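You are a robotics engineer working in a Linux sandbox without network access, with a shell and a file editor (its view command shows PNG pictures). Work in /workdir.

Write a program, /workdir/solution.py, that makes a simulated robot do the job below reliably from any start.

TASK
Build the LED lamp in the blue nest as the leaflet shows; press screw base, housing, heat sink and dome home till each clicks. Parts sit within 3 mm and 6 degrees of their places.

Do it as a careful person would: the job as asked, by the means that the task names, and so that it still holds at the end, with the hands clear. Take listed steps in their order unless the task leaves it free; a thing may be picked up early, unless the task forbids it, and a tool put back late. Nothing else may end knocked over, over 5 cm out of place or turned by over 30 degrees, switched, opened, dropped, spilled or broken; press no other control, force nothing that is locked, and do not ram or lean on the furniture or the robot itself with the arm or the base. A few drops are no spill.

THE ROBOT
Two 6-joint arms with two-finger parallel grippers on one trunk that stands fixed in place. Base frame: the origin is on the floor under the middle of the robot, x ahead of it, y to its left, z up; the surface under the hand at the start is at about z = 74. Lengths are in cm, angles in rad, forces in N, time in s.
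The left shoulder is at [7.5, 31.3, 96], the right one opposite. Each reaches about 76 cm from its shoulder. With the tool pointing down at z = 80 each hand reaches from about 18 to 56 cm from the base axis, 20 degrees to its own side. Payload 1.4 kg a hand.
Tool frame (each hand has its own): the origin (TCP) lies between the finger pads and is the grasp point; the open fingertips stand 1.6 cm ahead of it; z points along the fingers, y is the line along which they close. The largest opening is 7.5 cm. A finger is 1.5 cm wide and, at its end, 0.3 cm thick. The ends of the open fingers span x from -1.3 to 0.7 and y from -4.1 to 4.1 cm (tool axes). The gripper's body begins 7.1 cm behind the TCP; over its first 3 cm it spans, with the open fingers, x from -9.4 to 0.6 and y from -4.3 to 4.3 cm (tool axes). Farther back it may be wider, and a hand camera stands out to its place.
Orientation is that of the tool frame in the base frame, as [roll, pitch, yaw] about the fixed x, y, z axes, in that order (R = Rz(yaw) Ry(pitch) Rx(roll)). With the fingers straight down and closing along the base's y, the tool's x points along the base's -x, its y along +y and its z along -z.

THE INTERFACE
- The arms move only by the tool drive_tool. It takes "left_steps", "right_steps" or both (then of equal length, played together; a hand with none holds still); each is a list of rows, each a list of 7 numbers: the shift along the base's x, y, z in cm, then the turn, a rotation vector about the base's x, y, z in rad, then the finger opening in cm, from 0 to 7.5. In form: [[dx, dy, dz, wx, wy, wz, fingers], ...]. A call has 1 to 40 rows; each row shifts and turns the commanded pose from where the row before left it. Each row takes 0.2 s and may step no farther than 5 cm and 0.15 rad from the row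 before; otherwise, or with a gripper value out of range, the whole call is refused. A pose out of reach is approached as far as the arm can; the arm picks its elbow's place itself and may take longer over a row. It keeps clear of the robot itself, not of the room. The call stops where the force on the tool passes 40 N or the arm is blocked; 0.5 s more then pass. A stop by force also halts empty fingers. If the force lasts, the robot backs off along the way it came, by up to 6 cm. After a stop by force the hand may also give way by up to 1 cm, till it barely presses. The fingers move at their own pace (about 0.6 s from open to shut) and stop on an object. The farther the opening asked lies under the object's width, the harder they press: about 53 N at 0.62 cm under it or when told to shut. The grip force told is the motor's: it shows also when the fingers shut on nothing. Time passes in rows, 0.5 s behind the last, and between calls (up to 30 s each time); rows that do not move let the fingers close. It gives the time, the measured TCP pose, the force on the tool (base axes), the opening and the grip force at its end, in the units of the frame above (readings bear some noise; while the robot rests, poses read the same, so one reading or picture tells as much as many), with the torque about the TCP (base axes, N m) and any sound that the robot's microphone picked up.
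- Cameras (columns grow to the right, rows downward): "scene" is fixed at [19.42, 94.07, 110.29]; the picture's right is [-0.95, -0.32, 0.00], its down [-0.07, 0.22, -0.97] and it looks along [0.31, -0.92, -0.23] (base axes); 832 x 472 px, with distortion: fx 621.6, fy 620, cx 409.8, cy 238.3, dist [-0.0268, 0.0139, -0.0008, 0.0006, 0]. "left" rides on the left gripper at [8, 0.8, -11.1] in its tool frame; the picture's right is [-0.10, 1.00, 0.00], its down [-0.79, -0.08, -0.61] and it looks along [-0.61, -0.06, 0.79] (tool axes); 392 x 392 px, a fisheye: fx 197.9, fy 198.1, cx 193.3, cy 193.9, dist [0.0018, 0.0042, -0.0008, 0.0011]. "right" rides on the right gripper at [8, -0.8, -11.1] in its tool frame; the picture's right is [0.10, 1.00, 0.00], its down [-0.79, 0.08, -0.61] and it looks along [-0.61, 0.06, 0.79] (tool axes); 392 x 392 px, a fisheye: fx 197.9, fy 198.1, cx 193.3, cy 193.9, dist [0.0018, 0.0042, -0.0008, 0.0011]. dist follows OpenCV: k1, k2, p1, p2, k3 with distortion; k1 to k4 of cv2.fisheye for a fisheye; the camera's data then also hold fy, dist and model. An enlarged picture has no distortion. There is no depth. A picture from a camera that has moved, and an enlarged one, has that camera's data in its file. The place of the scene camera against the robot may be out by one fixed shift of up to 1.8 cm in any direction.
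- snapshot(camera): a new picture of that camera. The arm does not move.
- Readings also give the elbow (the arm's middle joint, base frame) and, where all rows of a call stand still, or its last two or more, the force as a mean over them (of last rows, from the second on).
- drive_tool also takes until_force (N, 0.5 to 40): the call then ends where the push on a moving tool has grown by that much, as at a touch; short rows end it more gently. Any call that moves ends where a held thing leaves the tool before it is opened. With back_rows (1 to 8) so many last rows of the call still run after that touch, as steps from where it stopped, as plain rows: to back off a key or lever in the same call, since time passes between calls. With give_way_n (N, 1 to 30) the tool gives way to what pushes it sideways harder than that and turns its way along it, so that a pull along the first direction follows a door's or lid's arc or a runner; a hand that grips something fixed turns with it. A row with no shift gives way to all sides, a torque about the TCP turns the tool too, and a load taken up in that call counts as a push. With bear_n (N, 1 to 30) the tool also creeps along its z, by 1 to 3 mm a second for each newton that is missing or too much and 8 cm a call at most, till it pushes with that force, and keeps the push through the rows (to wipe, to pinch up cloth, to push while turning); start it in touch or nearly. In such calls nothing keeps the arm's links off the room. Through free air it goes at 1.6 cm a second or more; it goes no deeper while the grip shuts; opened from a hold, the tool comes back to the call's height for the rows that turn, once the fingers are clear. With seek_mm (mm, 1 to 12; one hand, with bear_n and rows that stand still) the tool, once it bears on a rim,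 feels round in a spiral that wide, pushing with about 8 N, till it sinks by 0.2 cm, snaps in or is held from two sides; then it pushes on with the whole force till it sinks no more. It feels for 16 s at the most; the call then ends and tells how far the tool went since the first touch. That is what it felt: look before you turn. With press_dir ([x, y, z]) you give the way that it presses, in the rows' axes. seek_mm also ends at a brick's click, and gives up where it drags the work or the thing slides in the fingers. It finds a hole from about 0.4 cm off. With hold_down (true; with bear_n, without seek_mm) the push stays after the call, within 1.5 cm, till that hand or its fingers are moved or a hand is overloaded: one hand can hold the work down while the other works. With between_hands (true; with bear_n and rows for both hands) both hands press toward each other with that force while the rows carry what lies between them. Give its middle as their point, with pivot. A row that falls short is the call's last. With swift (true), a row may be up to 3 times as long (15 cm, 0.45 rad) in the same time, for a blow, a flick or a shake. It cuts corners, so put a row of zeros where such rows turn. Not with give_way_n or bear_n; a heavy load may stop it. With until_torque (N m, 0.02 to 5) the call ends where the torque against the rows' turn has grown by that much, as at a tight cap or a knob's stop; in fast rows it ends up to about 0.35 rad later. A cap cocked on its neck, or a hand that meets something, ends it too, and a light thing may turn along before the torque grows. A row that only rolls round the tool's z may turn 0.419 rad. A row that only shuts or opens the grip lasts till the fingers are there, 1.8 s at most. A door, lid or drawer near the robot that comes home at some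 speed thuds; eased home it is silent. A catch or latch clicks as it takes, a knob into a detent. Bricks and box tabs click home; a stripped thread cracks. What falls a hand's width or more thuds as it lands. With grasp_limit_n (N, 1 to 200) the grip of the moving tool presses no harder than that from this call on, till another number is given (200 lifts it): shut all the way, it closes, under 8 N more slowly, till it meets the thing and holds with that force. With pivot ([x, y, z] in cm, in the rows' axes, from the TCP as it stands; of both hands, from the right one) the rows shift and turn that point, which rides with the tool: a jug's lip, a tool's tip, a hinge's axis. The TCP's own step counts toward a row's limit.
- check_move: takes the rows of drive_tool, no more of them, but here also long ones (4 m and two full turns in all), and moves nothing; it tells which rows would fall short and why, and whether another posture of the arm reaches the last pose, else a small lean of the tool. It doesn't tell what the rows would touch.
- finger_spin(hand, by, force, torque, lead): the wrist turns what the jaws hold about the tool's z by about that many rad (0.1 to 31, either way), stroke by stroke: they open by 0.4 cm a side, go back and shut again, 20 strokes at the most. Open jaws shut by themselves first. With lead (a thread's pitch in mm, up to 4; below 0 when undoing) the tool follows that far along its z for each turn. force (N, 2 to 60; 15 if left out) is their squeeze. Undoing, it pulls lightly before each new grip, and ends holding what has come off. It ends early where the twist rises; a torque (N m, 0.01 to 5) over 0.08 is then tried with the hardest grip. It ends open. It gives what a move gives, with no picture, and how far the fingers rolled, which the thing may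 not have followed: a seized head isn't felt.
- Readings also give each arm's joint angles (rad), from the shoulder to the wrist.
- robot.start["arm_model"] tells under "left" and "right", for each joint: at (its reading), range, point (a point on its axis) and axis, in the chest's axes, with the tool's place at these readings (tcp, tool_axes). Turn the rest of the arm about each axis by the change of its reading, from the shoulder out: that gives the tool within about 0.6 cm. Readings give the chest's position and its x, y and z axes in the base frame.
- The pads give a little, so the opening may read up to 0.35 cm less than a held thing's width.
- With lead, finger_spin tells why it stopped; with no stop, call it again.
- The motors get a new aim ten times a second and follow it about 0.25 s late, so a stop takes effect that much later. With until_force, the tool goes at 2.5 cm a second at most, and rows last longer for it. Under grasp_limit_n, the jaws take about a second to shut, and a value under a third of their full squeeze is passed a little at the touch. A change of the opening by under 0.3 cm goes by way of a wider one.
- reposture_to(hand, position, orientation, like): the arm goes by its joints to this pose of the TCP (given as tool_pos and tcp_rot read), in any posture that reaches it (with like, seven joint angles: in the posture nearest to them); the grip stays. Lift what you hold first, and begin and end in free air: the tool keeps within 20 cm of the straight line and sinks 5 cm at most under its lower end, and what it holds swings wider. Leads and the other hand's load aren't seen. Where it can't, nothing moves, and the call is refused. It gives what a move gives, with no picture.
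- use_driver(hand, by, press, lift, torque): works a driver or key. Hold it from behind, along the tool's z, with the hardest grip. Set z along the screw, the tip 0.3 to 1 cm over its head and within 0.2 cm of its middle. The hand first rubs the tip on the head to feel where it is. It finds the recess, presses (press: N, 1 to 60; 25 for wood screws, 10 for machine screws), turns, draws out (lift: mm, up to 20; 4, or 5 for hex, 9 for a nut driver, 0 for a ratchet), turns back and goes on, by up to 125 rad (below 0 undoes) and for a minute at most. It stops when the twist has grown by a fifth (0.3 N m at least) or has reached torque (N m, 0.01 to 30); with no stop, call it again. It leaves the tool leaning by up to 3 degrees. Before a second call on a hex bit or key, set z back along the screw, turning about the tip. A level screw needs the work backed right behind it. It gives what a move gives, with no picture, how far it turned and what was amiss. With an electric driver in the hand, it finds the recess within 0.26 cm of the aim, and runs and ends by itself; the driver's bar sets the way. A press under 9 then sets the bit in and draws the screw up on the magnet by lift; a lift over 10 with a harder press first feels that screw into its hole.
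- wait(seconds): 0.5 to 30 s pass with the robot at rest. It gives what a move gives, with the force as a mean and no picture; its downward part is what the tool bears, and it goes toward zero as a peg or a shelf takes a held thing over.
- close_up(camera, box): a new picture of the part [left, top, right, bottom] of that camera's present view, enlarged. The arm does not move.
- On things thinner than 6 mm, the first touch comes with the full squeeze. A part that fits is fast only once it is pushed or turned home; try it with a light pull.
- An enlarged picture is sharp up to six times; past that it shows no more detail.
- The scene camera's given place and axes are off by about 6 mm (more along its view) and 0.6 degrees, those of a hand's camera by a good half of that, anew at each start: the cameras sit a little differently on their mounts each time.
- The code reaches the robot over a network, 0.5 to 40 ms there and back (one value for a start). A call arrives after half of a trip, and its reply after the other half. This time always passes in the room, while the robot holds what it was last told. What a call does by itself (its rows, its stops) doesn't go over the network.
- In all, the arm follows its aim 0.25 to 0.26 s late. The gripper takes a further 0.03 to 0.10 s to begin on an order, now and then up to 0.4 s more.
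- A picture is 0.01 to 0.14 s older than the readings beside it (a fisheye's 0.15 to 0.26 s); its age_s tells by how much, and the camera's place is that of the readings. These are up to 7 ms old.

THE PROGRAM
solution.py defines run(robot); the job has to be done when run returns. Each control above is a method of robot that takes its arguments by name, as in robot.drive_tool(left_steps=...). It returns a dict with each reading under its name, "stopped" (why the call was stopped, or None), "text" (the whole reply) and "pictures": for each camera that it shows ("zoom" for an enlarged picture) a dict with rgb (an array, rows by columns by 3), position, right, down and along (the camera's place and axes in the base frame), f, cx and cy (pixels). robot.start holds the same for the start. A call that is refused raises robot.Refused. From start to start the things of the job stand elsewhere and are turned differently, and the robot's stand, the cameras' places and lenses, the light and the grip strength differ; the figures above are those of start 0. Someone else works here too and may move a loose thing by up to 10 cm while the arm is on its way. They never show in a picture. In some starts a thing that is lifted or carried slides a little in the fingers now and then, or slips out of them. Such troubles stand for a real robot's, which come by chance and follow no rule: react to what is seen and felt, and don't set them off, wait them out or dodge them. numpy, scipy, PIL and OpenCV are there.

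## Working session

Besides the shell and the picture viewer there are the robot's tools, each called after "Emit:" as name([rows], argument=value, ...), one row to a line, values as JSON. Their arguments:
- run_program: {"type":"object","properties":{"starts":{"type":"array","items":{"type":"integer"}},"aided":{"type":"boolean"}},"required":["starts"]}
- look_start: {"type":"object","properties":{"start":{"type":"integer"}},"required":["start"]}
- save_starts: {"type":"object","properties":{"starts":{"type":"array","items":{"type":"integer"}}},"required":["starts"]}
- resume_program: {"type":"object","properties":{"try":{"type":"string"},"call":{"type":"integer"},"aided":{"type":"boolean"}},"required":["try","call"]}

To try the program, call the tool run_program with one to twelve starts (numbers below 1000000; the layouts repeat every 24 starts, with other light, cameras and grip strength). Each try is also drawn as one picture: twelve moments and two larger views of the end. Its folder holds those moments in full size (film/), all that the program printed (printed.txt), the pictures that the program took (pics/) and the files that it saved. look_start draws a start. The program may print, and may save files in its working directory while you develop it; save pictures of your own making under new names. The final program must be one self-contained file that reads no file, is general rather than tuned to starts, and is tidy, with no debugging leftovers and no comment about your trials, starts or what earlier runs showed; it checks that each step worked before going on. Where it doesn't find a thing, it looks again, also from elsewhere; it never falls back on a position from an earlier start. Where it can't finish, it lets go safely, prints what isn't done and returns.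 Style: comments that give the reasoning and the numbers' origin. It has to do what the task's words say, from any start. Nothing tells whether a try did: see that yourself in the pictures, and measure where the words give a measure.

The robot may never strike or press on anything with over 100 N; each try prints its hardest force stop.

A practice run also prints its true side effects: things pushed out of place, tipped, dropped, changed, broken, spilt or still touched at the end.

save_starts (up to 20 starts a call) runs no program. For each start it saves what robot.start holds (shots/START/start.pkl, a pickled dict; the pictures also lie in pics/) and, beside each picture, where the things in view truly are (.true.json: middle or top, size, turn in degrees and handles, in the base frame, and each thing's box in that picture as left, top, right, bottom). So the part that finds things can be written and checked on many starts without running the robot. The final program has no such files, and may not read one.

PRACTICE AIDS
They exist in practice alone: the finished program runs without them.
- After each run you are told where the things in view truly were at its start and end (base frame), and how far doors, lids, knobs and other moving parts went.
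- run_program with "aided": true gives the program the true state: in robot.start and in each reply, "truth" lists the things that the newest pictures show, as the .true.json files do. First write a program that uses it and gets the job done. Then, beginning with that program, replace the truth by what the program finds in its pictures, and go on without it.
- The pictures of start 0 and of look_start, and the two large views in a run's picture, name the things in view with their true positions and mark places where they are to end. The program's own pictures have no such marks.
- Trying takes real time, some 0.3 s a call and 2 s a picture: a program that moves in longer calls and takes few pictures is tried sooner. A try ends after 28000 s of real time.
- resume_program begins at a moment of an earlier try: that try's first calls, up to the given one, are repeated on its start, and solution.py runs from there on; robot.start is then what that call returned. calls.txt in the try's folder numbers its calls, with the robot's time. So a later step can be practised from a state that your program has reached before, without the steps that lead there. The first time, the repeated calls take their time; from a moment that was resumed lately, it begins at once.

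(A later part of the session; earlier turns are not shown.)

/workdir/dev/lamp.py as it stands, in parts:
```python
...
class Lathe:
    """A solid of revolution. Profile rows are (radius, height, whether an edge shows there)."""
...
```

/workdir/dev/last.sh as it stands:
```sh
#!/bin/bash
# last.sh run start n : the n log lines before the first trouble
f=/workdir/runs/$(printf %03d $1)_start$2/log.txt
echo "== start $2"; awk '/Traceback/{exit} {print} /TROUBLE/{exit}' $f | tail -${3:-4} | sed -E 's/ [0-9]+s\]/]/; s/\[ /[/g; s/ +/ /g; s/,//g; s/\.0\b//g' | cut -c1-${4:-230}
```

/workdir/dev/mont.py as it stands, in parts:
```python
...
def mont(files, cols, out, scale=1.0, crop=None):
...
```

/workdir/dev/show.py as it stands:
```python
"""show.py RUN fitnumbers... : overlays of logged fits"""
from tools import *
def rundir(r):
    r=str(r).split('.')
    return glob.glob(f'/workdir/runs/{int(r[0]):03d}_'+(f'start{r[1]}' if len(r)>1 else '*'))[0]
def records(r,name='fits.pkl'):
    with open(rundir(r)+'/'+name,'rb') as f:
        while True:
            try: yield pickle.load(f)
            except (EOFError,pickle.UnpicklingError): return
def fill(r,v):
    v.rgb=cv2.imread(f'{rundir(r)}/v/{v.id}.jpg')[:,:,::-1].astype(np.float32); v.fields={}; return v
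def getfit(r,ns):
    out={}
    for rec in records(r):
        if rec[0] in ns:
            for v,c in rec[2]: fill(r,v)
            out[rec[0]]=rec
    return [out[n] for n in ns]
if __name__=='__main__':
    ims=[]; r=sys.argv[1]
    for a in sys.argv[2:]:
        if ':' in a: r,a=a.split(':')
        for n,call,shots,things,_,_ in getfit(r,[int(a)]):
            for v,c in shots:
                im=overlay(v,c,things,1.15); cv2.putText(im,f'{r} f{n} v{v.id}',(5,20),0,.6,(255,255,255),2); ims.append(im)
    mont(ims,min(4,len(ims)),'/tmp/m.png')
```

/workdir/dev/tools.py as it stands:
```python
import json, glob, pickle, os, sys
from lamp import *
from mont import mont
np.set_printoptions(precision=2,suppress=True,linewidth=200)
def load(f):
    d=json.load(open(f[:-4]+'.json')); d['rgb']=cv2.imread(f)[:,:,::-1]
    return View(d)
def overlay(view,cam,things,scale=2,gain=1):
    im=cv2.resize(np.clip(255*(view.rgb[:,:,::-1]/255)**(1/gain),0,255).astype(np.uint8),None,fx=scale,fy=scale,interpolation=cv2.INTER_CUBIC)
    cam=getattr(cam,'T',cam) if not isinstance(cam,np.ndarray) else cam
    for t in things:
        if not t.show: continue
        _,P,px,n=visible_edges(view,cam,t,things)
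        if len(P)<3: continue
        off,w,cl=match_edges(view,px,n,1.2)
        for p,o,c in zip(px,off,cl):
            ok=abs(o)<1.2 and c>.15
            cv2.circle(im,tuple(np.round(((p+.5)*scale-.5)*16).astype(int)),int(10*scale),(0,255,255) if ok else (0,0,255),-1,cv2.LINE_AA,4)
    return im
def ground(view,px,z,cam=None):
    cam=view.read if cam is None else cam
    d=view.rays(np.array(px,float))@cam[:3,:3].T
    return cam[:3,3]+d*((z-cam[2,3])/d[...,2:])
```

View /tmp/m.png

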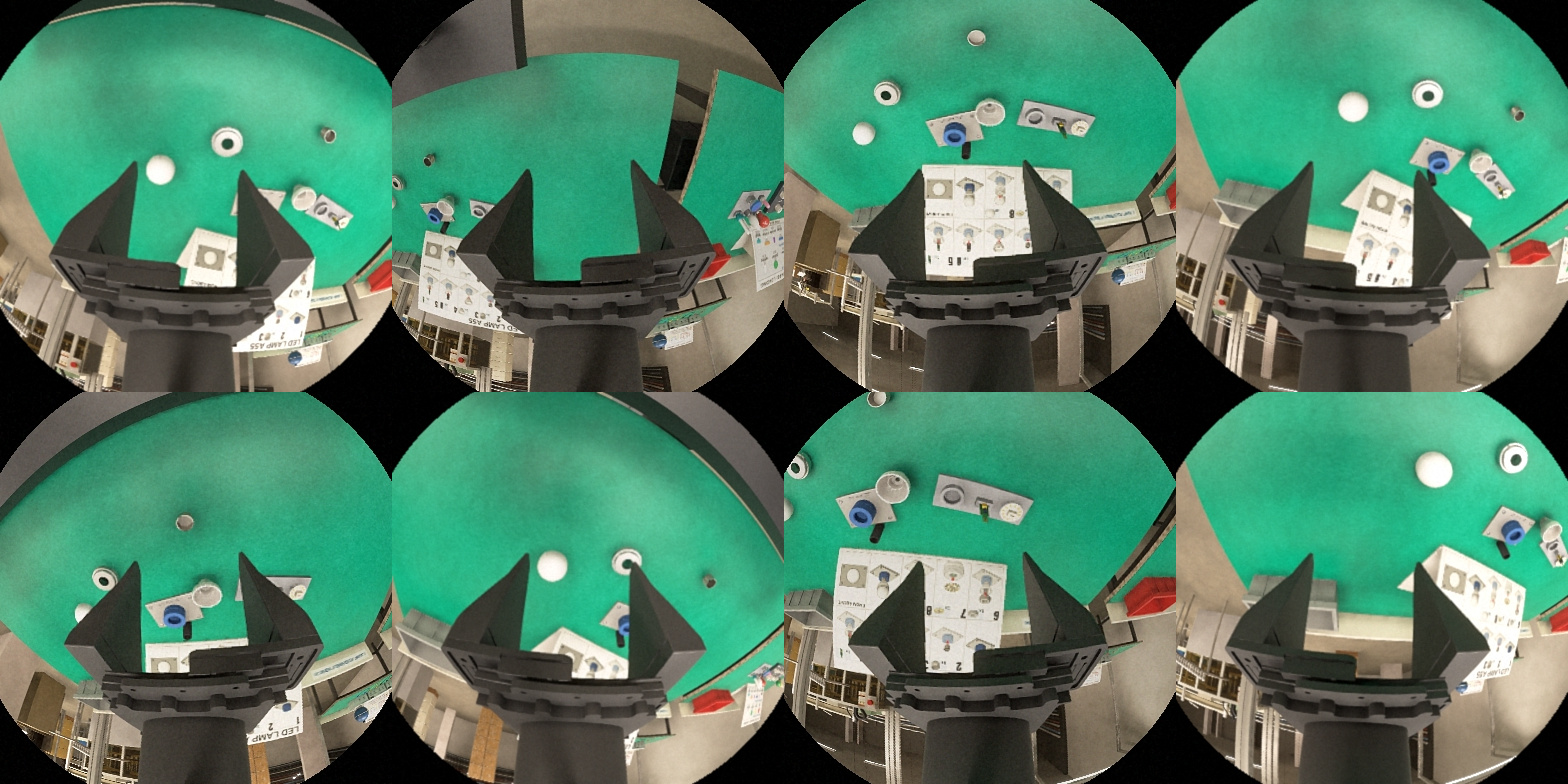

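```bash
cd /workdir/dev; cat > seg.sh <<'E'
#!/bin/bash
# seg.sh run start from-pattern n [width]
f=/workdir/runs/$(printf %03d $1)_start$2/log.txt
echo "== start $2"; grep -m1 -A$4 -E "$3" $f | sed -E 's/ [0-9]+s\]/]/; s/\[ /[/g; s/ +/ /g; s/,//g; s/\.0\b//g; s/([^0-9])0\./\1./g' | cut -c1-${5:-200}
E
chmod +x seg.sh; ./seg.sh 15 5 "PICKED driver board" 30; ./seg.sh 15 6 "PICKED driver board" 26
```

```text
== start 5
[225] PICKED driver board .04 49.4
[230] sight_nest right True [.79 .02 -.20] [-2.35 -2.01 .33] f181 .91
[231] sight_nest left True [.64 .35 .40] [-.40 -3.64 .10] f182 .82
[233] meas [-.17 .23] h6.93 rot [2.7 .2 -.3] lead [.15 -.39 -.31] F [-2 -0 -1] held [2.55 -.05 5.56] o.04 L.6 f183 .80 .95 .72 .88 TRUE [46 5.3] z85.9 tilt3 yaw90
[235] sight_nest left True [.51 .18 .38] [-.44 -3.88 -.08] f184 .86
[237] meas [-.04 .02] h6.30 rot [.3 .1 -.8] lead [.22 -.13 -.27] F [-11 -3 -2] held [2.57 -.05 5.56] o.04 L.5 f185 .81 .97 .72 .88 TRUE [46.1 5.1] z85.3 tilt0 yaw90
[240] meas [-.09 .08] h5.14 rot [0 -.1 .3] lead [.23 -.10 -.49] F [2 -0 0] held [2.58 -.04 5.54] o.04 L.5 f186 .81 .83 .74 .84 TRUE [46.1 5.1] z84.1 tilt0 yaw91
[243] meas [.07 -.02] h4.74 rot [-.3 -.2 .7] lead [.23 -.42 -.48] F [-2 0 -0] held [2.56 -.05 5.58] o.04 L.4 f187 .77 .74 .73 .87 TRUE [46.2 4.9] z83.8 tilt0 yaw91
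[246] meas [-.12 -.03] h4.51 rot [-.7 .2 .7] lead [.20 -.35 -.41] F [1 -0 1] held [2.59 -.02 5.53] o.04 L.3 f188 .79 .84 .70 .86 TRUE [46 5] z83.5 tilt1 yaw91
[249] meas [.00 -.11] h4.46 rot [-.5 .1 .1] lead [.20 -.26 -.07] F [4 0 1] held [2.58 -.04 5.56] o.04 L0 f189 .77 .76 .72 .88 TRUE [46.1 4.9] z83.5 tilt1 yaw90
[252] meas [-.14 .22] h4.25 rot [-0 1.6 .9] lead [.26 -.05 -.05] F [2 0 0] held [2.76 -.01 5.35] o.04 L.4 f190 .47 .55 .54 .73 TRUE [46.1 4.9] z83.2 tilt0 yaw90
[255] meas [.12 -.26] h4.05 rot [.1 -2.2 -.4] lead [.23 -.05 .08] F [-2 -0 0] held [2.56 -.03 5.55] o.04 L0 f191 .76 .52 .34 .72 TRUE [46.1 4.7] z83.1 tilt2 yaw89
[258] meas [.02 -.14] h3.51 rot [-.1 -.7 -.7] lead [.18 -.22 -.51] F [-1 1 0] held [2.62 -.04 5.46] o.04 L0 f192 .79 .55 .54 .78 TRUE [46 4.8] z82.5 tilt1 yaw89
[261] meas [.01 -.10] h2.76 rot [-.2 .3 0] lead [.13 -.10 -.47] F [4 1 0] held [2.64 -.04 5.43] o.04 L0 f193 .78 .35 .59 .77 TRUE [46 4.8] z81.8 tilt1 yaw90
[264] meas [-.16 -.08] h2.08 rot [-.9 1.1 .1] lead [.34 -.02 .15] F [-5 -1 -2] held [2.69 -.05 5.38] o.04 L0 f194 .83 .35 .41 .47 TRUE [45.8 5] z81.1 tilt1 yaw90
[267] meas [-.02 .02] h1.59 rot [.5 .5 .5] lead [.34 -.05 .18] F [-5 -0 -1] held [2.69 -.04 5.43] o.04 L0 f195 .59 .23 .51 .17 TRUE [46 4.9] z80.7 tilt1 yaw90
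[270] meas [.08 .09] h1.42 rot [.3 -.1 .3] lead [.14 -.05 -.52] F [-1 -1 1] held [2.66 -.04 5.48] o.04 L0 f196 .55 .29 .47 .13 TRUE [46.1 4.9] z80.4 tilt1 yaw90
[273] TROUBLE the driver board is not to be seen in the hand
[273] Traceback (most recent call last):
 File "/workdir/dev/debug.py" line 81 in run
 if mode=='full': lamp.run(P)
 ~~~~~~~~^^^
 File "/workdir/dev/lamp.py" line 1312 in run
 Job(robot).build()
 ~~~~~~~~~~~~~~~~^^
 File "/workdir/dev/lamp.py" line 1300 in build
 held = self.place(arm part held end)
 File "/workdir/dev/lamp.py" line 1262 in place
 held = self.measure(arm part held)
 File "/workdir/dev/debug.py" line 35 in g
 r=f(*a**k)
== start 6
[227] PICKED driver board .04 55.1
[232] sight_nest right True [.61 -.33 -.16] [-.46 -1.46 -2.22] f121 .91
[233] sight_nest left True [.13 -.01 -.22] [1.95 1.20 -.03] f122 .87
[235] meas [.21 .30] h6.67 rot [.7 .3 .2] lead [.14 -.05 -.36] F [-3 -0 -1] held [2.60 -.01 5.72] o.02 L.5 f123 .86 .81 .82 .93 TRUE [51.3 10.2] z85.5 tilt2 yaw-89
[237] sight_nest left True [.11 -.02 -.23] [2.07 1.18 -.11] f124 .88
[239] meas [-.04 -.01] h6.18 rot [-.1 .7 -.2] lead [.02 -.13 -.45] F [2 1 1] held [2.60 -.00 5.72] o.02 L.8 f125 .86 .95 .79 .91 TRUE [51 10] z85 tilt1 yaw-90
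[242] meas [-.27 -.07] h4.49 rot [-.3 .9 .4] lead [.20 .02 .09] F [12 2 1] held [2.56 .02 5.80] o.02 L1.2 f126 .79 .58 .82 .74 TRUE [50.8 10] z83.3 tilt1 yaw-90
[245] meas [-.01 -.03] h4.29 rot [-.4 .2 .1] lead [.11 .02 -.28] F [-12 -2 -2] held [2.61 .02 5.69] o.02 L2.1 f127 .82 .90 .74 .90 TRUE [51 10] z83.2 tilt1 yaw-90
[248] meas [-.07 .02] h3.72 rot [-.3 .1 -0] lead [.19 .05 .16] F [10 2 1] held [2.62 .02 5.69] o.02 L3.5 f128 .84 .95 .75 .88 TRUE [51 10.1] z82.6 tilt0 yaw-90
[251] meas [.03 -.06] h2.97 rot [.3 -.4 -.8] lead [.11 -.15 .14] F [12 2 1] held [2.60 .02 5.70] o.02 L6.1 f129 .78 .98 .80 .88 TRUE [51 10] z81.8 tilt0 yaw-90
[254] meas [-.10 .21] h2.41 rot [-.6 -.1 .4] lead [.08 .11 -.35] F [6 1 1] held [2.66 .00 5.66] o.02 L10.6 f130 .59 .72 .53 .31 TRUE [51.1 10] z81.3 tilt0 yaw-90
[257] meas [.13 -.01] h1.52 rot [-.4 .8 .6] lead [.04 -.29 -.02] F [10 1 0] held [2.55 -.01 5.85] o.02 L18.2 f131 .72 .47 .33 .27 TRUE [51.2 9.8] z80.4 tilt0 yaw-89
[260] TROUBLE the driver board is not to be seen in the hand
[260] Traceback (most recent call last):
 File "/workdir/dev/debug.py" line 81 in run
 if mode=='full': lamp.run(P)
 ~~~~~~~~^^^
 File "/workdir/dev/lamp.py" line 1312 in run
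 Job(robot).build()
 ~~~~~~~~~~~~~~~~^^
 File "/workdir/dev/lamp.py" line 1300 in build
 held = self.place(arm part held end)
 File "/workdir/dev/lamp.py" line 1262 in place
 held = self.measure(arm part held)
 File "/workdir/dev/debug.py" line 35 in g
 r=f(*a**k)
 File "/workdir/dev/lamp.py" line 1218 in measure
```

```bash
cd /workdir/dev; ./seg.sh 15 4 "PLAN driver sleeve" 9;  ./seg.sh 15 9 "PLAN driver sleeve" 9; grep -h ribs ../runs/015_start*/log.txt | cut -c1-130 | awk '{print}' | uniq -f 10 | head -20; ./last.sh 15 1 6; ./seg.sh 15 3 "PLAN screw" 12
```

```text
== start 4
[143] PLAN driver sleeve right yaw 26 tilt 33 endyaw 40
[148] sight drisl:.85/73.8 True [51.91 -7.03 73.83] lean[-.15 .27] yaw-0 tool [51.14 -7.75 85.26] TRUE [52.2 -5.6] z74 tilt0 yaw-127 f136
[149] sight drisl:.94/73.8 True [51.91 -7.03 73.83] lean[-.21 .38] yaw0 tool [51.14 -7.75 85.26] TRUE [52.2 -5.6] z74 tilt0 yaw-127 f137
[149] ribs v85 yaw 48 ev .09 rival .06 elev 41 TRUE [52.2 -5.6] z74 tilt0 yaw-127
[149] PLAN driver sleeve right yaw 27 tilt 33 endyaw 40
[150] sight drisl:.85/73.8 True [51.91 -7.03 73.83] lean[-.21 .38] yaw0 tool [51.14 -7.75 85.26] TRUE [52.2 -5.6] z74 tilt0 yaw-127 f138
[151] sight drisl:.94/73.8 True [51.91 -7.03 73.83] lean[-.21 .38] yaw0 tool [51.14 -7.75 85.26] TRUE [52.2 -5.6] z74 tilt0 yaw-127 f139
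[151] ribs v87 yaw 48 ev .08 rival .08 elev 41 TRUE [52.2 -5.6] z74 tilt0 yaw-127
[151] PLAN driver sleeve right yaw 27 tilt 33 endyaw 40
[152] sight drisl:.85/73.8 True [51.91 -7.04 73.84] lean[-.21 .38] yaw0 tool [51.14 -7.75 85.26] TRUE [52.2 -5.6] z74 tilt0 yaw-127 f140
== start 9
[176] PLAN driver sleeve right yaw 27 tilt 27 endyaw 28
[180] sight drisl:.86/73.9 True [39.75 -12.70 73.92] lean[.91 -.05] yaw-0 tool [39.76 -12.92 85.04] TRUE [39.5 -11.9] z74 tilt0 yaw34 f169
[181] sight drisl:.95/73.9 True [39.74 -12.70 73.92] lean[1.18 .07] yaw-0 tool [39.76 -12.92 85.04] TRUE [39.5 -11.9] z74 tilt0 yaw34 f170
[181] ribs v106 yaw 34 ev .11 rival .07 elev 46 TRUE [39.5 -11.9] z74 tilt0 yaw34
[181] PLAN driver sleeve right yaw 27 tilt 27 endyaw 28
[182] sight drisl:.84/73.9 True [39.76 -12.69 73.89] lean[1.20 .08] yaw-0 tool [39.76 -12.92 85.04] TRUE [39.5 -11.9] z74 tilt0 yaw34 f171
[183] sight drisl:.95/73.9 True [39.74 -12.70 73.92] lean[1.21 .09] yaw-0 tool [39.76 -12.92 85.04] TRUE [39.5 -11.9] z74 tilt0 yaw34 f172
[183] ribs v108 yaw 34 ev .11 rival .08 elev 46 TRUE [39.5 -11.9] z74 tilt0 yaw34
[183] PLAN driver sleeve right yaw 27 tilt 27 endyaw 28
[184] sight drisl:.85/73.9 True [39.77 -12.69 73.88] lean[1.21 .10] yaw-0 tool [39.76 -12.92 85.04] TRUE [39.5 -11.9] z74 tilt0 yaw34 f173
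[144 124s] ribs v83 yaw -18 ev 0.34 rival 0.06 elev 46 TRUE [33.8, -28.3] z74.0 tilt0 yaw-19.0
[136 128s] ribs v79 yaw -72 ev 0.43 rival 0.05 elev 43 TRUE [53.2, -33.8] z74.0 tilt0 yaw-72.0
[135 126s] ribs v76 yaw 56 ev 0.31 rival 0.02 elev 43 TRUE [58.6, 6.5] z74.0 tilt0 yaw54.0
[149 142s] ribs v85 yaw 48 ev 0.09 rival 0.06 elev 41 TRUE [52.2, -5.6] z74.0 tilt0 yaw-127.0
[152 142s] ribs v89 yaw -60 ev 0.23 rival 0.08 elev 40 TRUE [57.8, 4.6] z74.0 tilt0 yaw119.0
[150 133s] ribs v84 yaw -82 ev 0.45 rival 0.06 elev 42 TRUE [48.7, -17.2] z74.0 tilt0 yaw99.0
[172 156s] ribs v100 yaw 22 ev 0.19 rival 0.04 elev 44 TRUE [39.8, 11.0] z74.0 tilt0 yaw-155.0
[181 164s] ribs v106 yaw 34 ev 0.11 rival 0.07 elev 46 TRUE [39.5, -11.9] z74.0 tilt0 yaw34.0
== start 1
[173] meas [-0.01 0.15] h5.40 rot [0.7 0.3 0.4] lead [0.18 -0.14 -0.26] F [-1 0 0] held [1.81 -0.04 4.53] o1.97 L0.7 f130 0.72 0.71 0.87 TRUE [45.8 -5] z84.1 tilt1 yaw89
[176] meas [0.14 -0.06] h2.81 rot [0.2 0.5 0.2] lead [0.02 -0.10 -0.51] F [0 0 2] held [1.81 -0.04 4.51] o1.97 L0.7 f131 0.65 0.67 0.85 TRUE [46.1 -5.1] z81.6 tilt0 yaw88
[179] meas [0.05 0.03] h1.70 rot [-0.6 0.4 0.7] lead [-0.03 0.19 -0.48] F [1 -1 1] held [1.83 -0.03 4.48] o1.97 L0.6 f132 0.61 0.64 0.83 TRUE [46 -5] z80.5 tilt1 yaw89
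[182] meas [-0.01 0.13] h1.27 rot [-0.3 -0.4 0.2] lead [0.03 0.05 -0.01] F [2 0 1] held [1.86 -0.04 4.48] o1.97 L0.6 f133 0.48 0.68 0.84 TRUE [45.9 -4.9] z80.1 tilt0 yaw88
[185] meas [-0.05 0.07] h0.94 rot [0 -0.6 -0.3] lead [0.11 -0.25 0.05] F [3 0 -1] held [1.88 -0.05 4.51] o1.97 L0.7 f134 0.61 0.78 0.81 TRUE [45.9 -5] z79.7 tilt0 yaw88
[188] TROUBLE the driver sleeve is not to be seen in the hand
== start 3
[19] PLAN screw base left yaw -31 tilt 27 endyaw -42
[22] sight scrba:1.00/74 True [41.54 8.99 74.01] lean[-.16 .14] yaw0 tool [41.03 9.05 81.35] TRUE [42 8.7] z74 tilt0 yaw168 f71
[25] sight scrba:.97/74 True [41.62 9.15 73.98] lean[-.23 .15] yaw0 tool [41.33 9.13 78.99] TRUE [42 8.7] z74 tilt0 yaw168 f72
[27] sight scrba:.97/74 True [41.55 8.96 74.05] lean[-.29 .15] yaw0 tool [41.08 9.20 77.72] TRUE [42 8.7] z74 tilt0 yaw168 f73
[29] sight scrba:.96/74 True [41.52 8.96 74.03] lean[-.28 .22] yaw0 tool [40.99 9.37 77.28] TRUE [42 8.7] z74 tilt0 yaw168 f74
[31] sight scrba:.96/74.1 True [41.52 8.85 74.06] lean[-.31 .29] yaw0 tool [41.26 9.08 77.48] TRUE [42 8.7] z74 tilt0 yaw168 f75
[33] sight scrba:.97/74 True [41.49 8.98 73.98] lean[-.33 .16] yaw0 tool [41.14 9.18 77.37] TRUE [42 8.7] z74 tilt0 yaw168 f76
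[35] TROUBLE the screw base is not in the fingers
[35] Traceback (most recent call last):
 File "/workdir/dev/debug.py" line 81 in run
 if mode=='full': lamp.run(P)
 ~~~~~~~~^^^
 File "/workdir/dev/lamp.py" line 1312 in run
```

```bash
cd /workdir/dev; python3 - <<'E'
from show import *
ims=[]
for r,v in (('15.4',85),('15.9',106),('15.1',83),('15.5',89),('15.7',100),('15.6',84)):
    im=cv2.imread(f'{rundir(r)}/v/{v}.jpg'); im=np.clip(255*(cv2.GaussianBlur(im,(0,0),.8)/90.)**.8,0,255).astype(np.uint8); ims.append(cv2.resize(im,None,fx=1.3,fy=1.3))
mont(ims,3,'/tmp/r.png')
E
python3 show.py 15.3 1 76 15.6:2 15.6:1; grep mount ../runs/015_start*/log.txt | cut -d/ -f3- | awk '{$2="";print}' | cut -c1-100
```

```text
015_start0/log.txt:[2  mount left True [ 7.51 1.11 -10.96] f1 0.97
015_start0/log.txt:[4  mount right True [ 7.52 -0.42 -10.69] f2 1.00
015_start1/log.txt:[2  mount left True [ 8.11 0.68 -11.08] f1 0.96
015_start1/log.txt:[4  mount right True [ 7.91 -1.19 -11.09] f2 0.98
015_start10/log.txt:[2  mount left True [ 7.79 0.89 -10.72] f1 0.98
015_start10/log.txt:[4  mount right True [ 8.00 -0.63 -10.85] f2 0.97
015_start11/log.txt:[2  mount left True [ 7.82 0.78 -10.61] f1 0.97
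015_start11/log.txt:[4  mount right True [ 8.14 -0.82 -10.93] f2 0.95
015_start2/log.txt:[2  mount left True [ 8.36 1.14 -11.01] f1 0.96
015_start2/log.txt:[4  mount right True [ 7.86 -0.35 -10.86] f2 0.98
015_start3/log.txt:[2  mount left True [ 7.83 0.66 -11.07] f1 0.72
015_start3/log.txt:[4  mount right True [ 7.87 -0.67 -10.84] f2 0.99
015_start4/log.txt:[2  mount left True [ 8.17 1.11 -11.26] f1 0.98
015_start4/log.txt:[4  mount right True [ 7.85 -0.87 -10.71] f2 0.96
015_start5/log.txt:[2  mount left True [ 8.54 1.06 -11.23] f1 0.98
015_start5/log.txt:[4  mount right True [ 8.09 -0.83 -11.09] f2 0.99
015_start6/log.txt:[2  mount left True [ 8.30 0.37 -11.00] f1 1.00
015_start6/log.txt:[4  mount right False [ 8.06 -0.87 -11.07] f2 0.53
015_start7/log.txt:[2  mount left True [ 8.63 0.80 -11.43] f1 1.00
015_start7/log.txt:[4  mount right True [ 8.20 -0.88 -10.91] f2 0.97
015_start8/log.txt:[2  mount left True [ 8.54 0.82 -11.20] f1 0.93
015_start8/log.txt:[4  mount right True [ 8.45 -1.01 -11.10] f2 0.98
015_start9/log.txt:[2  mount left True [ 8.05 1.04 -11.19] f1 0.98
015_start9/log.txt:[4  mount right True [ 8.29 -0.74 -11.19] f2 1.00
```

View /tmp/r.png

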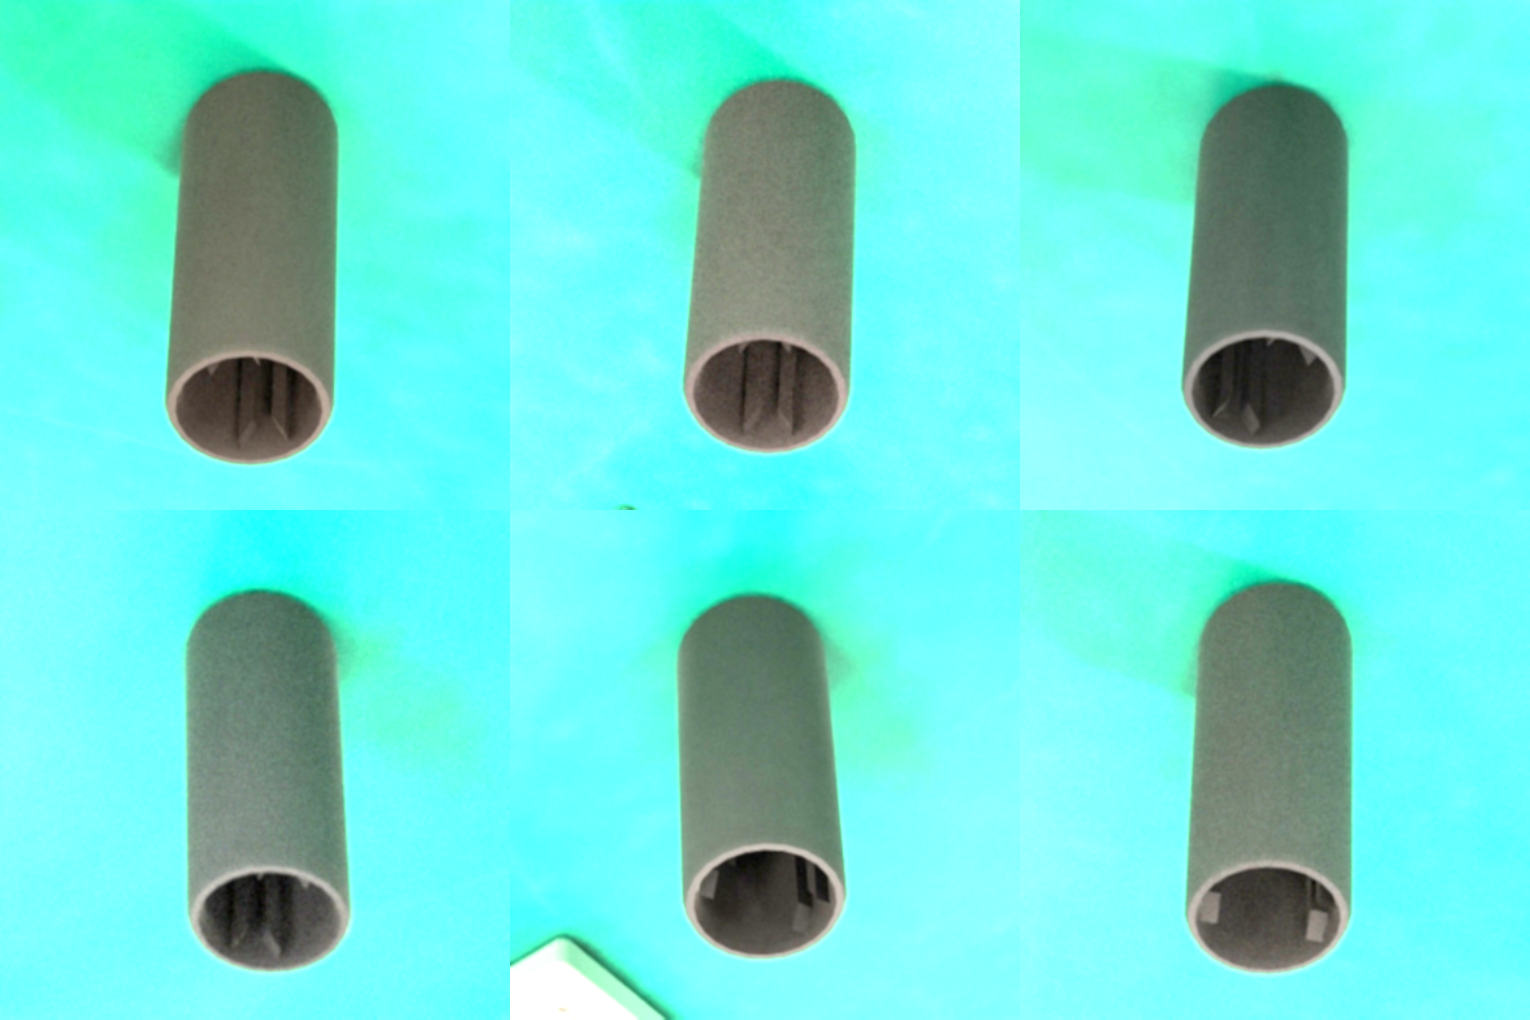

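View /tmp/m.png

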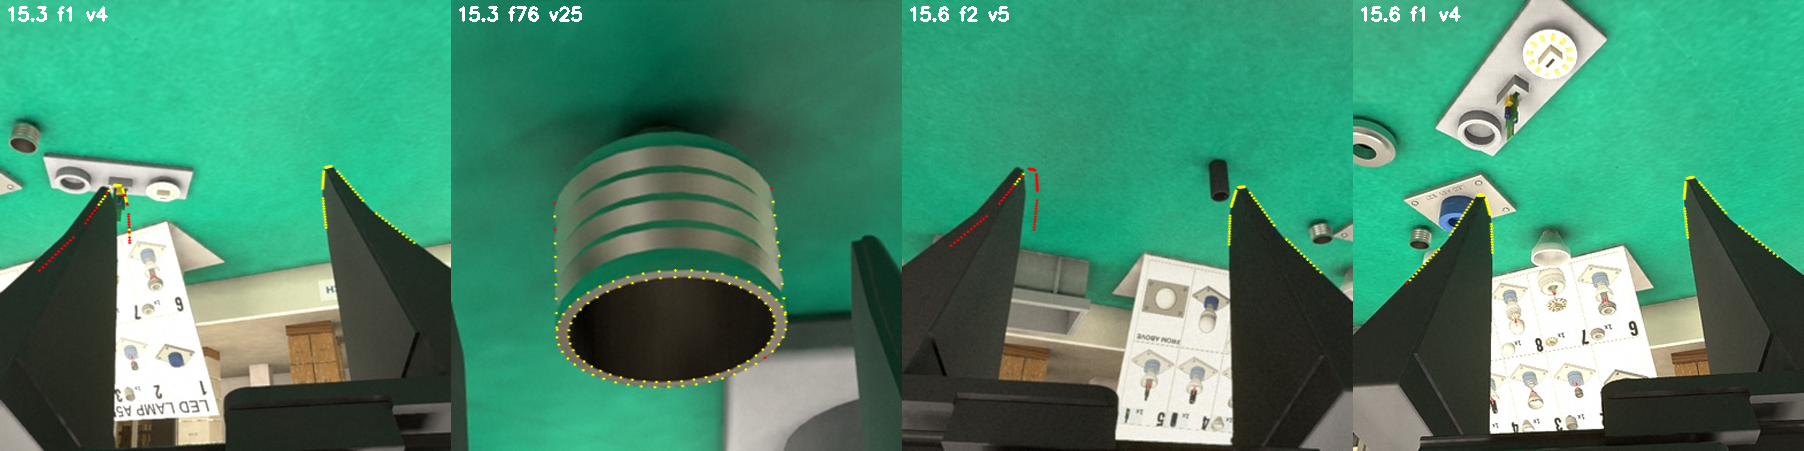

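```bash
cd /workdir/dev; ./seg.sh 15 10 "PICKED screw" 56 | sed -E 's/held \[[^]]*\] //; s/ o2.4. / /' | awk 'NR<22 || NR%3==0'; python3 show.py 15.1 134 135 15.10:100
```

```text
== start 10
[44] PICKED screw base 2.46 31.4
[49] sight_nest right True [-.40 -1.24 -.13] [-.47 1.55 -2.55] f70 .96
[50] sight_nest left True [-.11 .04 -.43] [.76 1.04 -.26] f71 .90
[52] meas [.09 -.08] h3.46 rot [-.2 -.3 0] lead [-.05 -.00 -.30] F [-0 0 0] L.3 f72 .79 .96 TRUE [51 -.1] z79.5 tilt0 yaw-167
[54] sight_nest left True [-.23 -.11 -.41] [.89 1.06 -.31] f73 .90
[56] meas [-.09 -.02] h2.69 rot [0 -.2 -0] lead [.01 .12 -.13] F [-7 0 1] L.2 f74 .87 .97 TRUE [50.9 0] z78.7 tilt0 yaw-167
[59] meas [-.08 -.01] h1.55 rot [0 -0 -0] lead [.05 .31 -.17] F [0 0 1] L0 f75 .84 .95 TRUE [50.9 0] z77.5 tilt0 yaw-167
[62] meas [-.16 -.02] h1.12 rot [-.6 0 0] lead [.15 .13 -.06] F [-5 -1 0] L.6 f76 .88 .95 TRUE [50.9 .1] z77.1 tilt1 yaw-167
[65] meas [.18 -.02] h1.28 rot [.1 -.2 -0] lead [.16 .16 .28] F [-1 1 -1] L.2 f77 .88 .95 TRUE [51.1 -.1] z77.3 tilt0 yaw-167
[68] meas [.09 -.01] h1.20 rot [.1 -.2 -0] lead [.12 .08 .39] F [3 -1 -0] L.2 f78 .95 .94 TRUE [51.1 -.1] z77.2 tilt0 yaw-167
[71] meas [.09 -.01] h1.20 rot [.1 -.2 -0] lead [.08 .09 .44] F [2 0 -1] L.2 f79 .94 .94 TRUE [51.1 -.1] z77.2 tilt0 yaw-167
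[74] meas [-.07 -.01] h1.20 rot [-0 -.1 0] lead [.15 .11 .51] F [2 -0 0] L.1 f80 .94 .95 TRUE [50.9 0] z77.2 tilt0 yaw-167
[77] meas [-.11 -.00] h1.01 rot [-0 -.2 -0] lead [.11 .11 .20] F [-9 -0 1] L.2 f81 .95 .96 TRUE [50.9 .1] z77 tilt0 yaw-167
[80] meas [-.09 .00] h.96 rot [-0 -.2 -0] lead [.17 .12 -.11] F [-7 -1 1] L.2 f82 .96 .95 TRUE [50.9 .1] z77 tilt0 yaw-167
[83] meas [.02 .05] h.58 rot [-.4 .2 -0] lead [.11 .11 -.10] F [-1 0 0] L.5 f83 .96 .94 TRUE [51 0] z76.6 tilt1 yaw-167
[86] meas [.09 -.01] h.11 rot [-.1 0 0] lead [-.09 -.11 -.46] F [-0 0 2] L.1 f84 .88 .90 TRUE [51.1 -.1] z76.1 tilt0 yaw-167
[89] meas [.09 -.02] h.11 rot [-.1 -0 0] lead [-.21 -.11 -.97] F [0 1 5] L.1 f85 .99 .92 TRUE [51.1 -.1] z76.1 tilt0 yaw-167
[92] meas [.10 -.02] h.10 rot [.1 -.1 -0] lead [-.25 -.10 -1.28] F [-2 -0 6] L.1 f86 .98 .92 TRUE [51.1 -.1] z76.1 tilt0 yaw-167
[95] meas [.10 -.02] h.10 rot [.1 -.1 -0] lead [-.22 -.12 -1.50] F [1 0 6] L.2 f87 .99 .93 TRUE [51.1 -.1] z76.1 tilt0 yaw-167
[98] meas [.11 -.02] h.10 rot [.3 -.1 -0] lead [-.30 -.09 -1.82] F [-7 0 7] L.4 f88 .98 .93 TRUE [51.1 -.1] z76.1 tilt0 yaw-167
[107] meas [.11 -.02] h.10 rot [-.1 .1 -0] lead [-.56 -.06 -2.75] F [-8 1 9] L.2 f91 .99 .92 TRUE [51.1 -.1] z76.1 tilt0 yaw-167
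[116] meas [.12 -.01] h.09 rot [.3 -.2 -0] lead [-.87 -.27 -3.70] F [-1 0 13] L.3 f94 .91 .93 TRUE [51.1 -.1] z76.1 tilt0 yaw-167
[125] meas [-.02 -.02] h.13 rot [.2 .1 0] lead [-.77 .29 -1.37] F [8 0 4] L.2 f97 .98 .90 TRUE [51 0] z76.1 tilt0 yaw-167
[134] meas [.09 -.02] h.10 rot [0 -0 -0] lead [-.80 .19 -2.20] F [-7 -1 8] L0 f100 .97 .91 TRUE [51.1 -.1] z76.1 tilt0 yaw-167
[143] meas [.11 -.02] h.10 rot [.2 -.3 -0] lead [-.89 .14 -2.58] F [-2 0 10] L.3 f103 .98 .92 TRUE [51.1 -.1] z76.1 tilt0 yaw-167
[152] meas [.11 -.02] h.10 rot [.1 -0 -0] lead [-1.18 .20 -3.74] F [-4 -0 13] L.1 f106 .97 .92 TRUE [51.1 -.1] z76.1 tilt0 yaw-167
[161] meas [-.02 -.04] h.12 rot [-.1 -.1 0] lead [-1.04 .12 -1.35] F [-2 -1 2] L.1 f109 .98 .91 TRUE [50.9 0] z76.1 tilt0 yaw-167
[170] meas [.10 -.02] h.10 rot [-.2 -0 0] lead [-1.09 .24 -2.35] F [-11 -1 8] L.2 f112 .99 .92 TRUE [51.1 -.1] z76.1 tilt0 yaw-167
[179] meas [.11 -.02] h.10 rot [.1 -.1 -0] lead [-1.31 .28 -3.30] F [-1 -1 11] L.1 f115 .98 .91 TRUE [51.1 -.1] z76.1 tilt0 yaw-167
[188] meas [-.07 -.02] h.30 rot [-.5 0 0] lead [-1.42 .22 -1.23] F [1 -0 1] L.5 f118 .98 .91 TRUE [50.9 0] z76.3 tilt1 yaw-167
[197] meas [-.04 -.01] h.15 rot [-.2 -0 0] lead [-1.25 .25 -2.25] F [-4 -0 7] L.2 f121 1.00 .90 TRUE [51 0] z76.1 tilt0 yaw-167
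[204] TROUBLE the screw base does not go in
```

View /tmp/m.png

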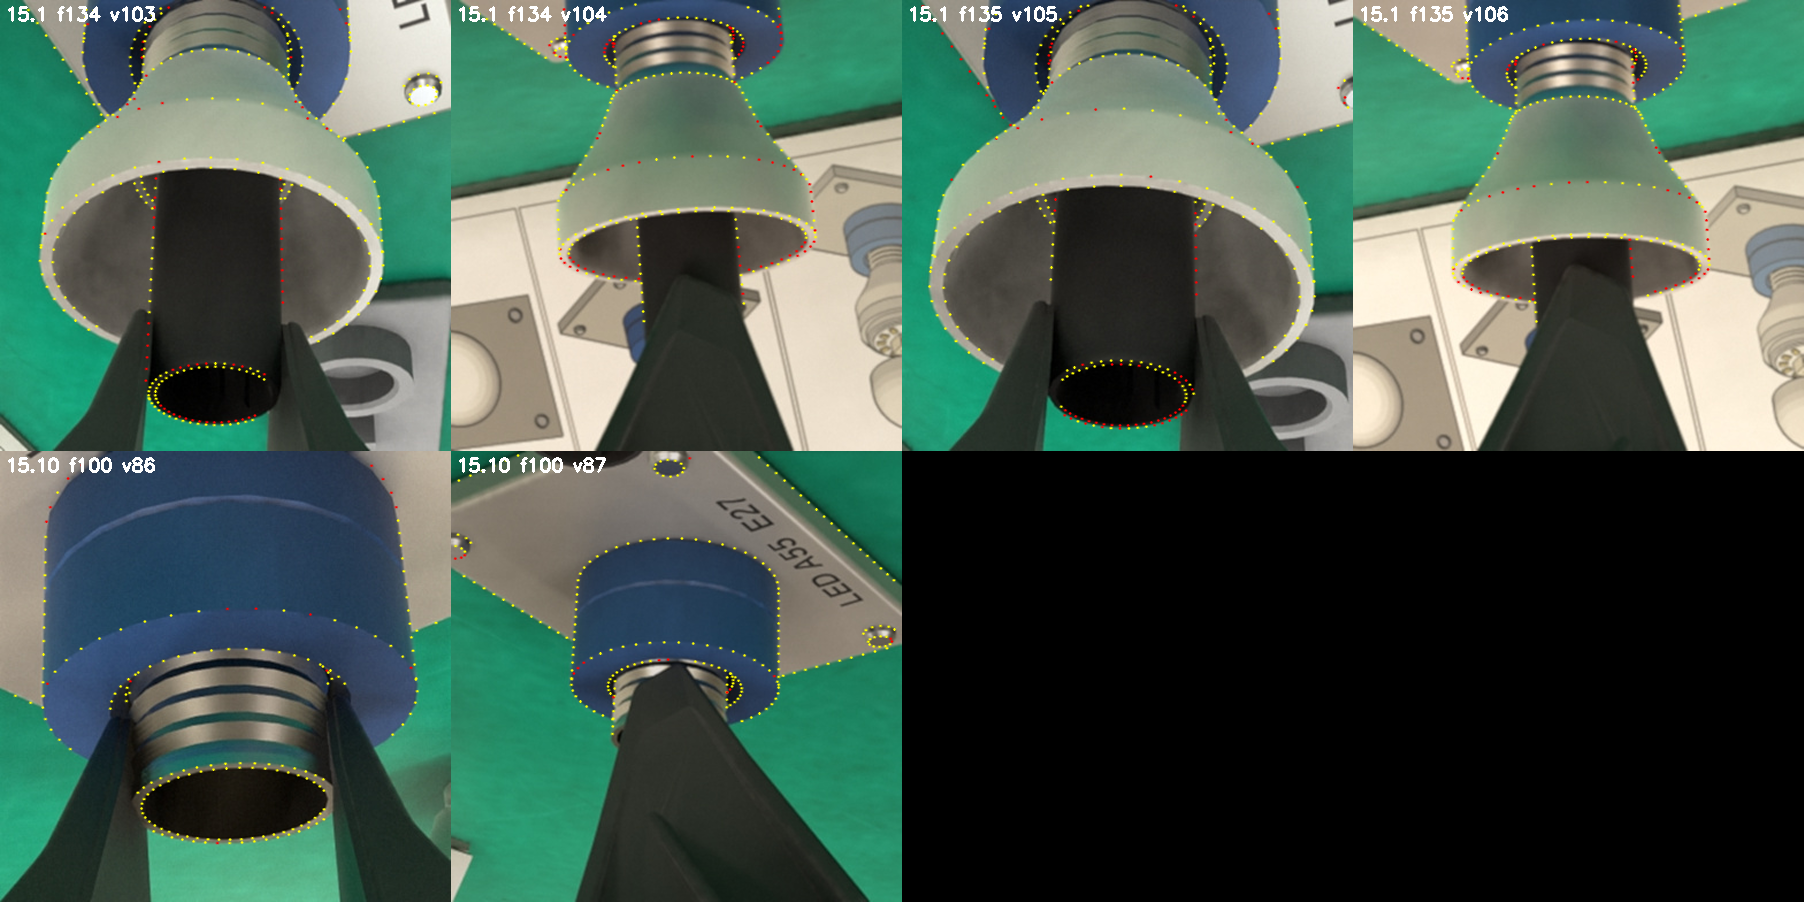

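```bash
cd /workdir/dev; for s in 0 1 2 4 5 6 7 9 10 11; do f=../runs/015_start$s/log.txt; echo "$s $(grep -m1 'PLAN screw' $f | cut -d' ' -f6-) $(awk '/RELEASE screw|TROUBLE/{exit} /meas/{l=$0} END{print l}' $f | sed -E 's/ +/ /g' | cut -c1-170)"; done; python3 - <<'E'
import json
for t in json.load(open('/workdir/shots/0/pics/000_right.true.json')): print(t if isinstance(t,str) else (t['name'],t.get('size')))
E
./seg.sh 15 10 "PLAN screw" 8
```

```text
0 left yaw -29 tilt 27 endyaw -29 [115 118s] meas [ 0.01 -0.00] h0.01 rot [-0.0, -0.2, 0.0] lead [-0.10 -0.15 -0.89] F [-0.0, -0.0, 2.0] held [0.97 0.03 3.17] o2.46 L0.2 f197 0.98 0.89 TRUE [51.0, 5.0] z7
1 left yaw -65 tilt 27 endyaw -42 [67 50s] meas [-0.01 -0.01] h0.01 rot [-0.1, 0.1, -0.0] lead [-0.16 0.22 -0.67] F [-1.0, 1.0, 4.0] held [1.18 0.02 3.34] o2.51 L0.2 f93 0.97 0.89 TRUE [46.0, -5.0] z76.0 
2 right yaw 33 tilt 27 endyaw 37 [60 53s] meas [0.03 0.01] h0.01 rot [0.4, 0.0, 0.0] lead [-0.15 0.04 -0.91] F [-2.0, -1.0, 4.0] held [1.05 0.01 3.26] o2.46 L0.4 f67 0.92 0.91 TRUE [46.0, 0.0] z76.0 tilt
4 left yaw -4 tilt 39 endyaw -26 [79 70s] meas [0.02 0.00] h0.01 rot [-0.1, -0.1, 0.0] lead [-0.21 -0.19 -0.89] F [-2.0, 0.0, 4.0] held [1.69 0.01 3.13] o2.49 L0.1 f114 0.91 0.87 TRUE [51.0, 10.0] z76.0 
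5 left yaw -47 tilt 27 endyaw -31 [79 65s] meas [0.02 0.00] h0.01 rot [0.2, 0.1, -0.0] lead [-0.28 0.07 -0.66] F [-1.0, 1.0, 1.0] held [1.10 0.03 3.24] o2.46 L0.2 f131 0.85 0.88 TRUE [46.0, 5.0] z76.0 til
6 left yaw -41 tilt 27 endyaw -24 [65 53s] meas [ 0.05 -0.03] h0.05 rot [0.1, -0.1, -0.0] lead [-0.14 -0.15 -0.46] F [7.0, 0.0, 1.0] held [ 1.09 -0.05 3.40] o2.52 L0.1 f65 0.98 0.88 TRUE [51.0, 10.0] z76.
7 right yaw 10 tilt 27 endyaw 36 [72 59s] meas [0.02 0.01] h0.01 rot [-0.0, -0.0, 0.0] lead [-0.08 -0.15 -0.87] F [-8.0, -1.0, 3.0] held [ 1.11 -0.03 3.36] o2.50 L0.1 f83 0.98 0.90 TRUE [46.0, 0.0] z76.0
9 right yaw 35 tilt 27 endyaw 28 [85 74s] meas [0.02 0.00] h0.01 rot [0.1, 0.2, 0.0] lead [-0.29 0.11 -0.67] F [2.0, -1.0, 0.0] held [1.20 0.00 3.35] o2.48 L0.2 f138 0.97 0.88 TRUE [51.0, -5.0] z76.0 til
10 left yaw -22 tilt 33 endyaw -34 [203 122s] meas [ 0.11 -0.02] h0.10 rot [0.3, -0.2, -0.0] lead [-1.36 0.37 -2.84] F [2.0, 1.0, 10.0] held [1.11 0.03 2.87] o2.46 L0.4 f123 0.88 0.89 TRUE [51.1, -0.1] z76
11 right yaw 50 tilt 27 endyaw 32 [63 56s] meas [0.02 0.01] h0.01 rot [-0.1, 0.2, -0.0] lead [-0.07 0.14 -0.52] F [-1.0, -1.0, 0.0] held [0.94 0.06 3.17] o2.52 L0.3 f85 0.91 0.91 TRUE [46.0, -5.0] z76.0 t
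time_s
things
== start 10
[17] PLAN screw base left yaw -22 tilt 33 endyaw -34
[20] sight scrba:.98/74.4 True [63.28 7.18 74.42] lean[-.35 -.09] yaw-0 tool [62.65 6.60 81.47] TRUE [63.1 7.5] z74 tilt0 yaw-155 f59
[23] sight scrba:.98/74.4 True [63.26 7.19 74.38] lean[-.48 -.19] yaw-0 tool [62.95 7.34 79.80] TRUE [63.1 7.5] z74 tilt0 yaw-155 f60
[25] sight scrba:.93/74.4 True [63.28 7.13 74.42] lean[-.44 -.26] yaw-0 tool [62.85 7.37 78.32] TRUE [63.1 7.5] z74 tilt0 yaw-155 f61
[27] sight scrba:.91/74.4 True [63.26 7.18 74.44] lean[-.50 -.20] yaw-0 tool [62.75 7.54 77.48] TRUE [63.1 7.5] z74 tilt0 yaw-155 f62
[29] sight scrba:.91/74.5 True [63.17 6.89 74.52] lean[-.49 -.18] yaw-0 tool [62.57 7.16 77.35] TRUE [63.1 7.5] z74 tilt0 yaw-155 f63
[31] sight scrba:.91/74.5 True [63.30 7.16 74.52] lean[-.63 -.21] yaw-0 tool [62.62 7.42 77.56] TRUE [63.1 7.5] z74 tilt0 yaw-155 f64
[33] sight scrba:.93/74.3 True [63.26 7.24 74.28] lean[-.52 -.22] yaw-0 tool [62.93 7.35 78.14] TRUE [63.1 7.5] z74 tilt0 yaw-155 f65
[35] sight scrba:.93/74.4 True [63.28 7.16 74.40] lean[-.61 -.22] yaw-0 tool [62.87 7.29 77.96] TRUE [63.1 7.5] z74 tilt0 yaw-155 f66
```

```bash
cd /workdir/dev; cat > slv.py <<'E'
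from show import *
import copy
def issleeve(t): return len(t.solids)==1 and hasattr(t.solids[0],'profile') and abs(t.solids[0].profile[:,1].max()-4.4)<1e-6
for r in ('15.1','15.2','15.5','15.6','15.7','15.11'):
    recs=[x for x in records(r) if issleeve(x[3][0]) and x[3][0].quality>.4]
    two=[x for x in recs if len(x[2])==2][:5:2]; one=[x for x in recs if len(x[2])==1][-3::2]
    for name,rs in (('two',two),('one',one)):
        out=[]
        for ro,rt,ri in ((1.045,.995,.895),(1.065,1.01,.9),(1.085,1.02,.9),(1.1,1.05,.92)):
            q=[]
            for x in rs:
                x=copy.deepcopy(x)
                for v,c in x[2]: fill(r,v)
                x[3][0].solids=[Lathe([(0.9, 0, 0), (0.97, 0, 0), (ro, 0.04, 1), (ro, 4.3, 0), (rt, 4.4, 1),(ri, 4.4, 1), (ri, 0, 0)])]
                fit(x[2],x[3],.1); q.append(x[3][0].quality)
            out.append(np.mean(q))
        print(r,name,np.array(out))
E
OMP_NUM_THREADS=1 python3 slv.py; python3 - <<'E'
import json
for t in json.load(open('/workdir/shots/0/pics/000_scene.true.json'))['things']: print(t['name'],t.get('size'),end='; ')
E
python3 - <<'E'
from show import *
ims=[]
for r,n in (('15.1',131),('15.1',135)):
  for _,_,shots,things,_,_ in getfit(r,[n]):
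    for v,c in shots: ims.append(overlay(v,c,things,2.2,1.6))
mont(ims,2,'/tmp/m.png')
E
```

```text
15.1 two [0.61 0.5  0.51 0.49]
15.1 one [0.74 0.64 0.6  0.66]
15.2 two [0.77 0.58 0.62 0.59]
15.2 one [0.76 0.75 0.75 0.75]
15.5 two [0.62 0.54 0.57 0.54]
15.5 one [0.69 0.71 0.61 0.72]
15.6 two [0.72 0.61 0.58 0.52]
15.6 one [0.8  0.75 0.74 0.75]
15.7 two [0.67 0.6  0.55 0.53]
15.7 one [0.86 0.82 0.81 0.8 ]
15.11 two [0.69 0.54 0.55 0.55]
15.11 one [0.74 0.68 0.65 0.67]
driver sleeve [2.1, 2.1, 4.4]; driver board [1.5, 1.2, 5.8]; diode board [4.1, 4.1, 1.0]; screw base [2.6, 2.6, 2.6]; lamp housing [5.4, 5.4, 4.2]; heat sink [5.4, 5.4, 2.0]; diffuser dome [5.5, 5.5, 3.8]; 
```

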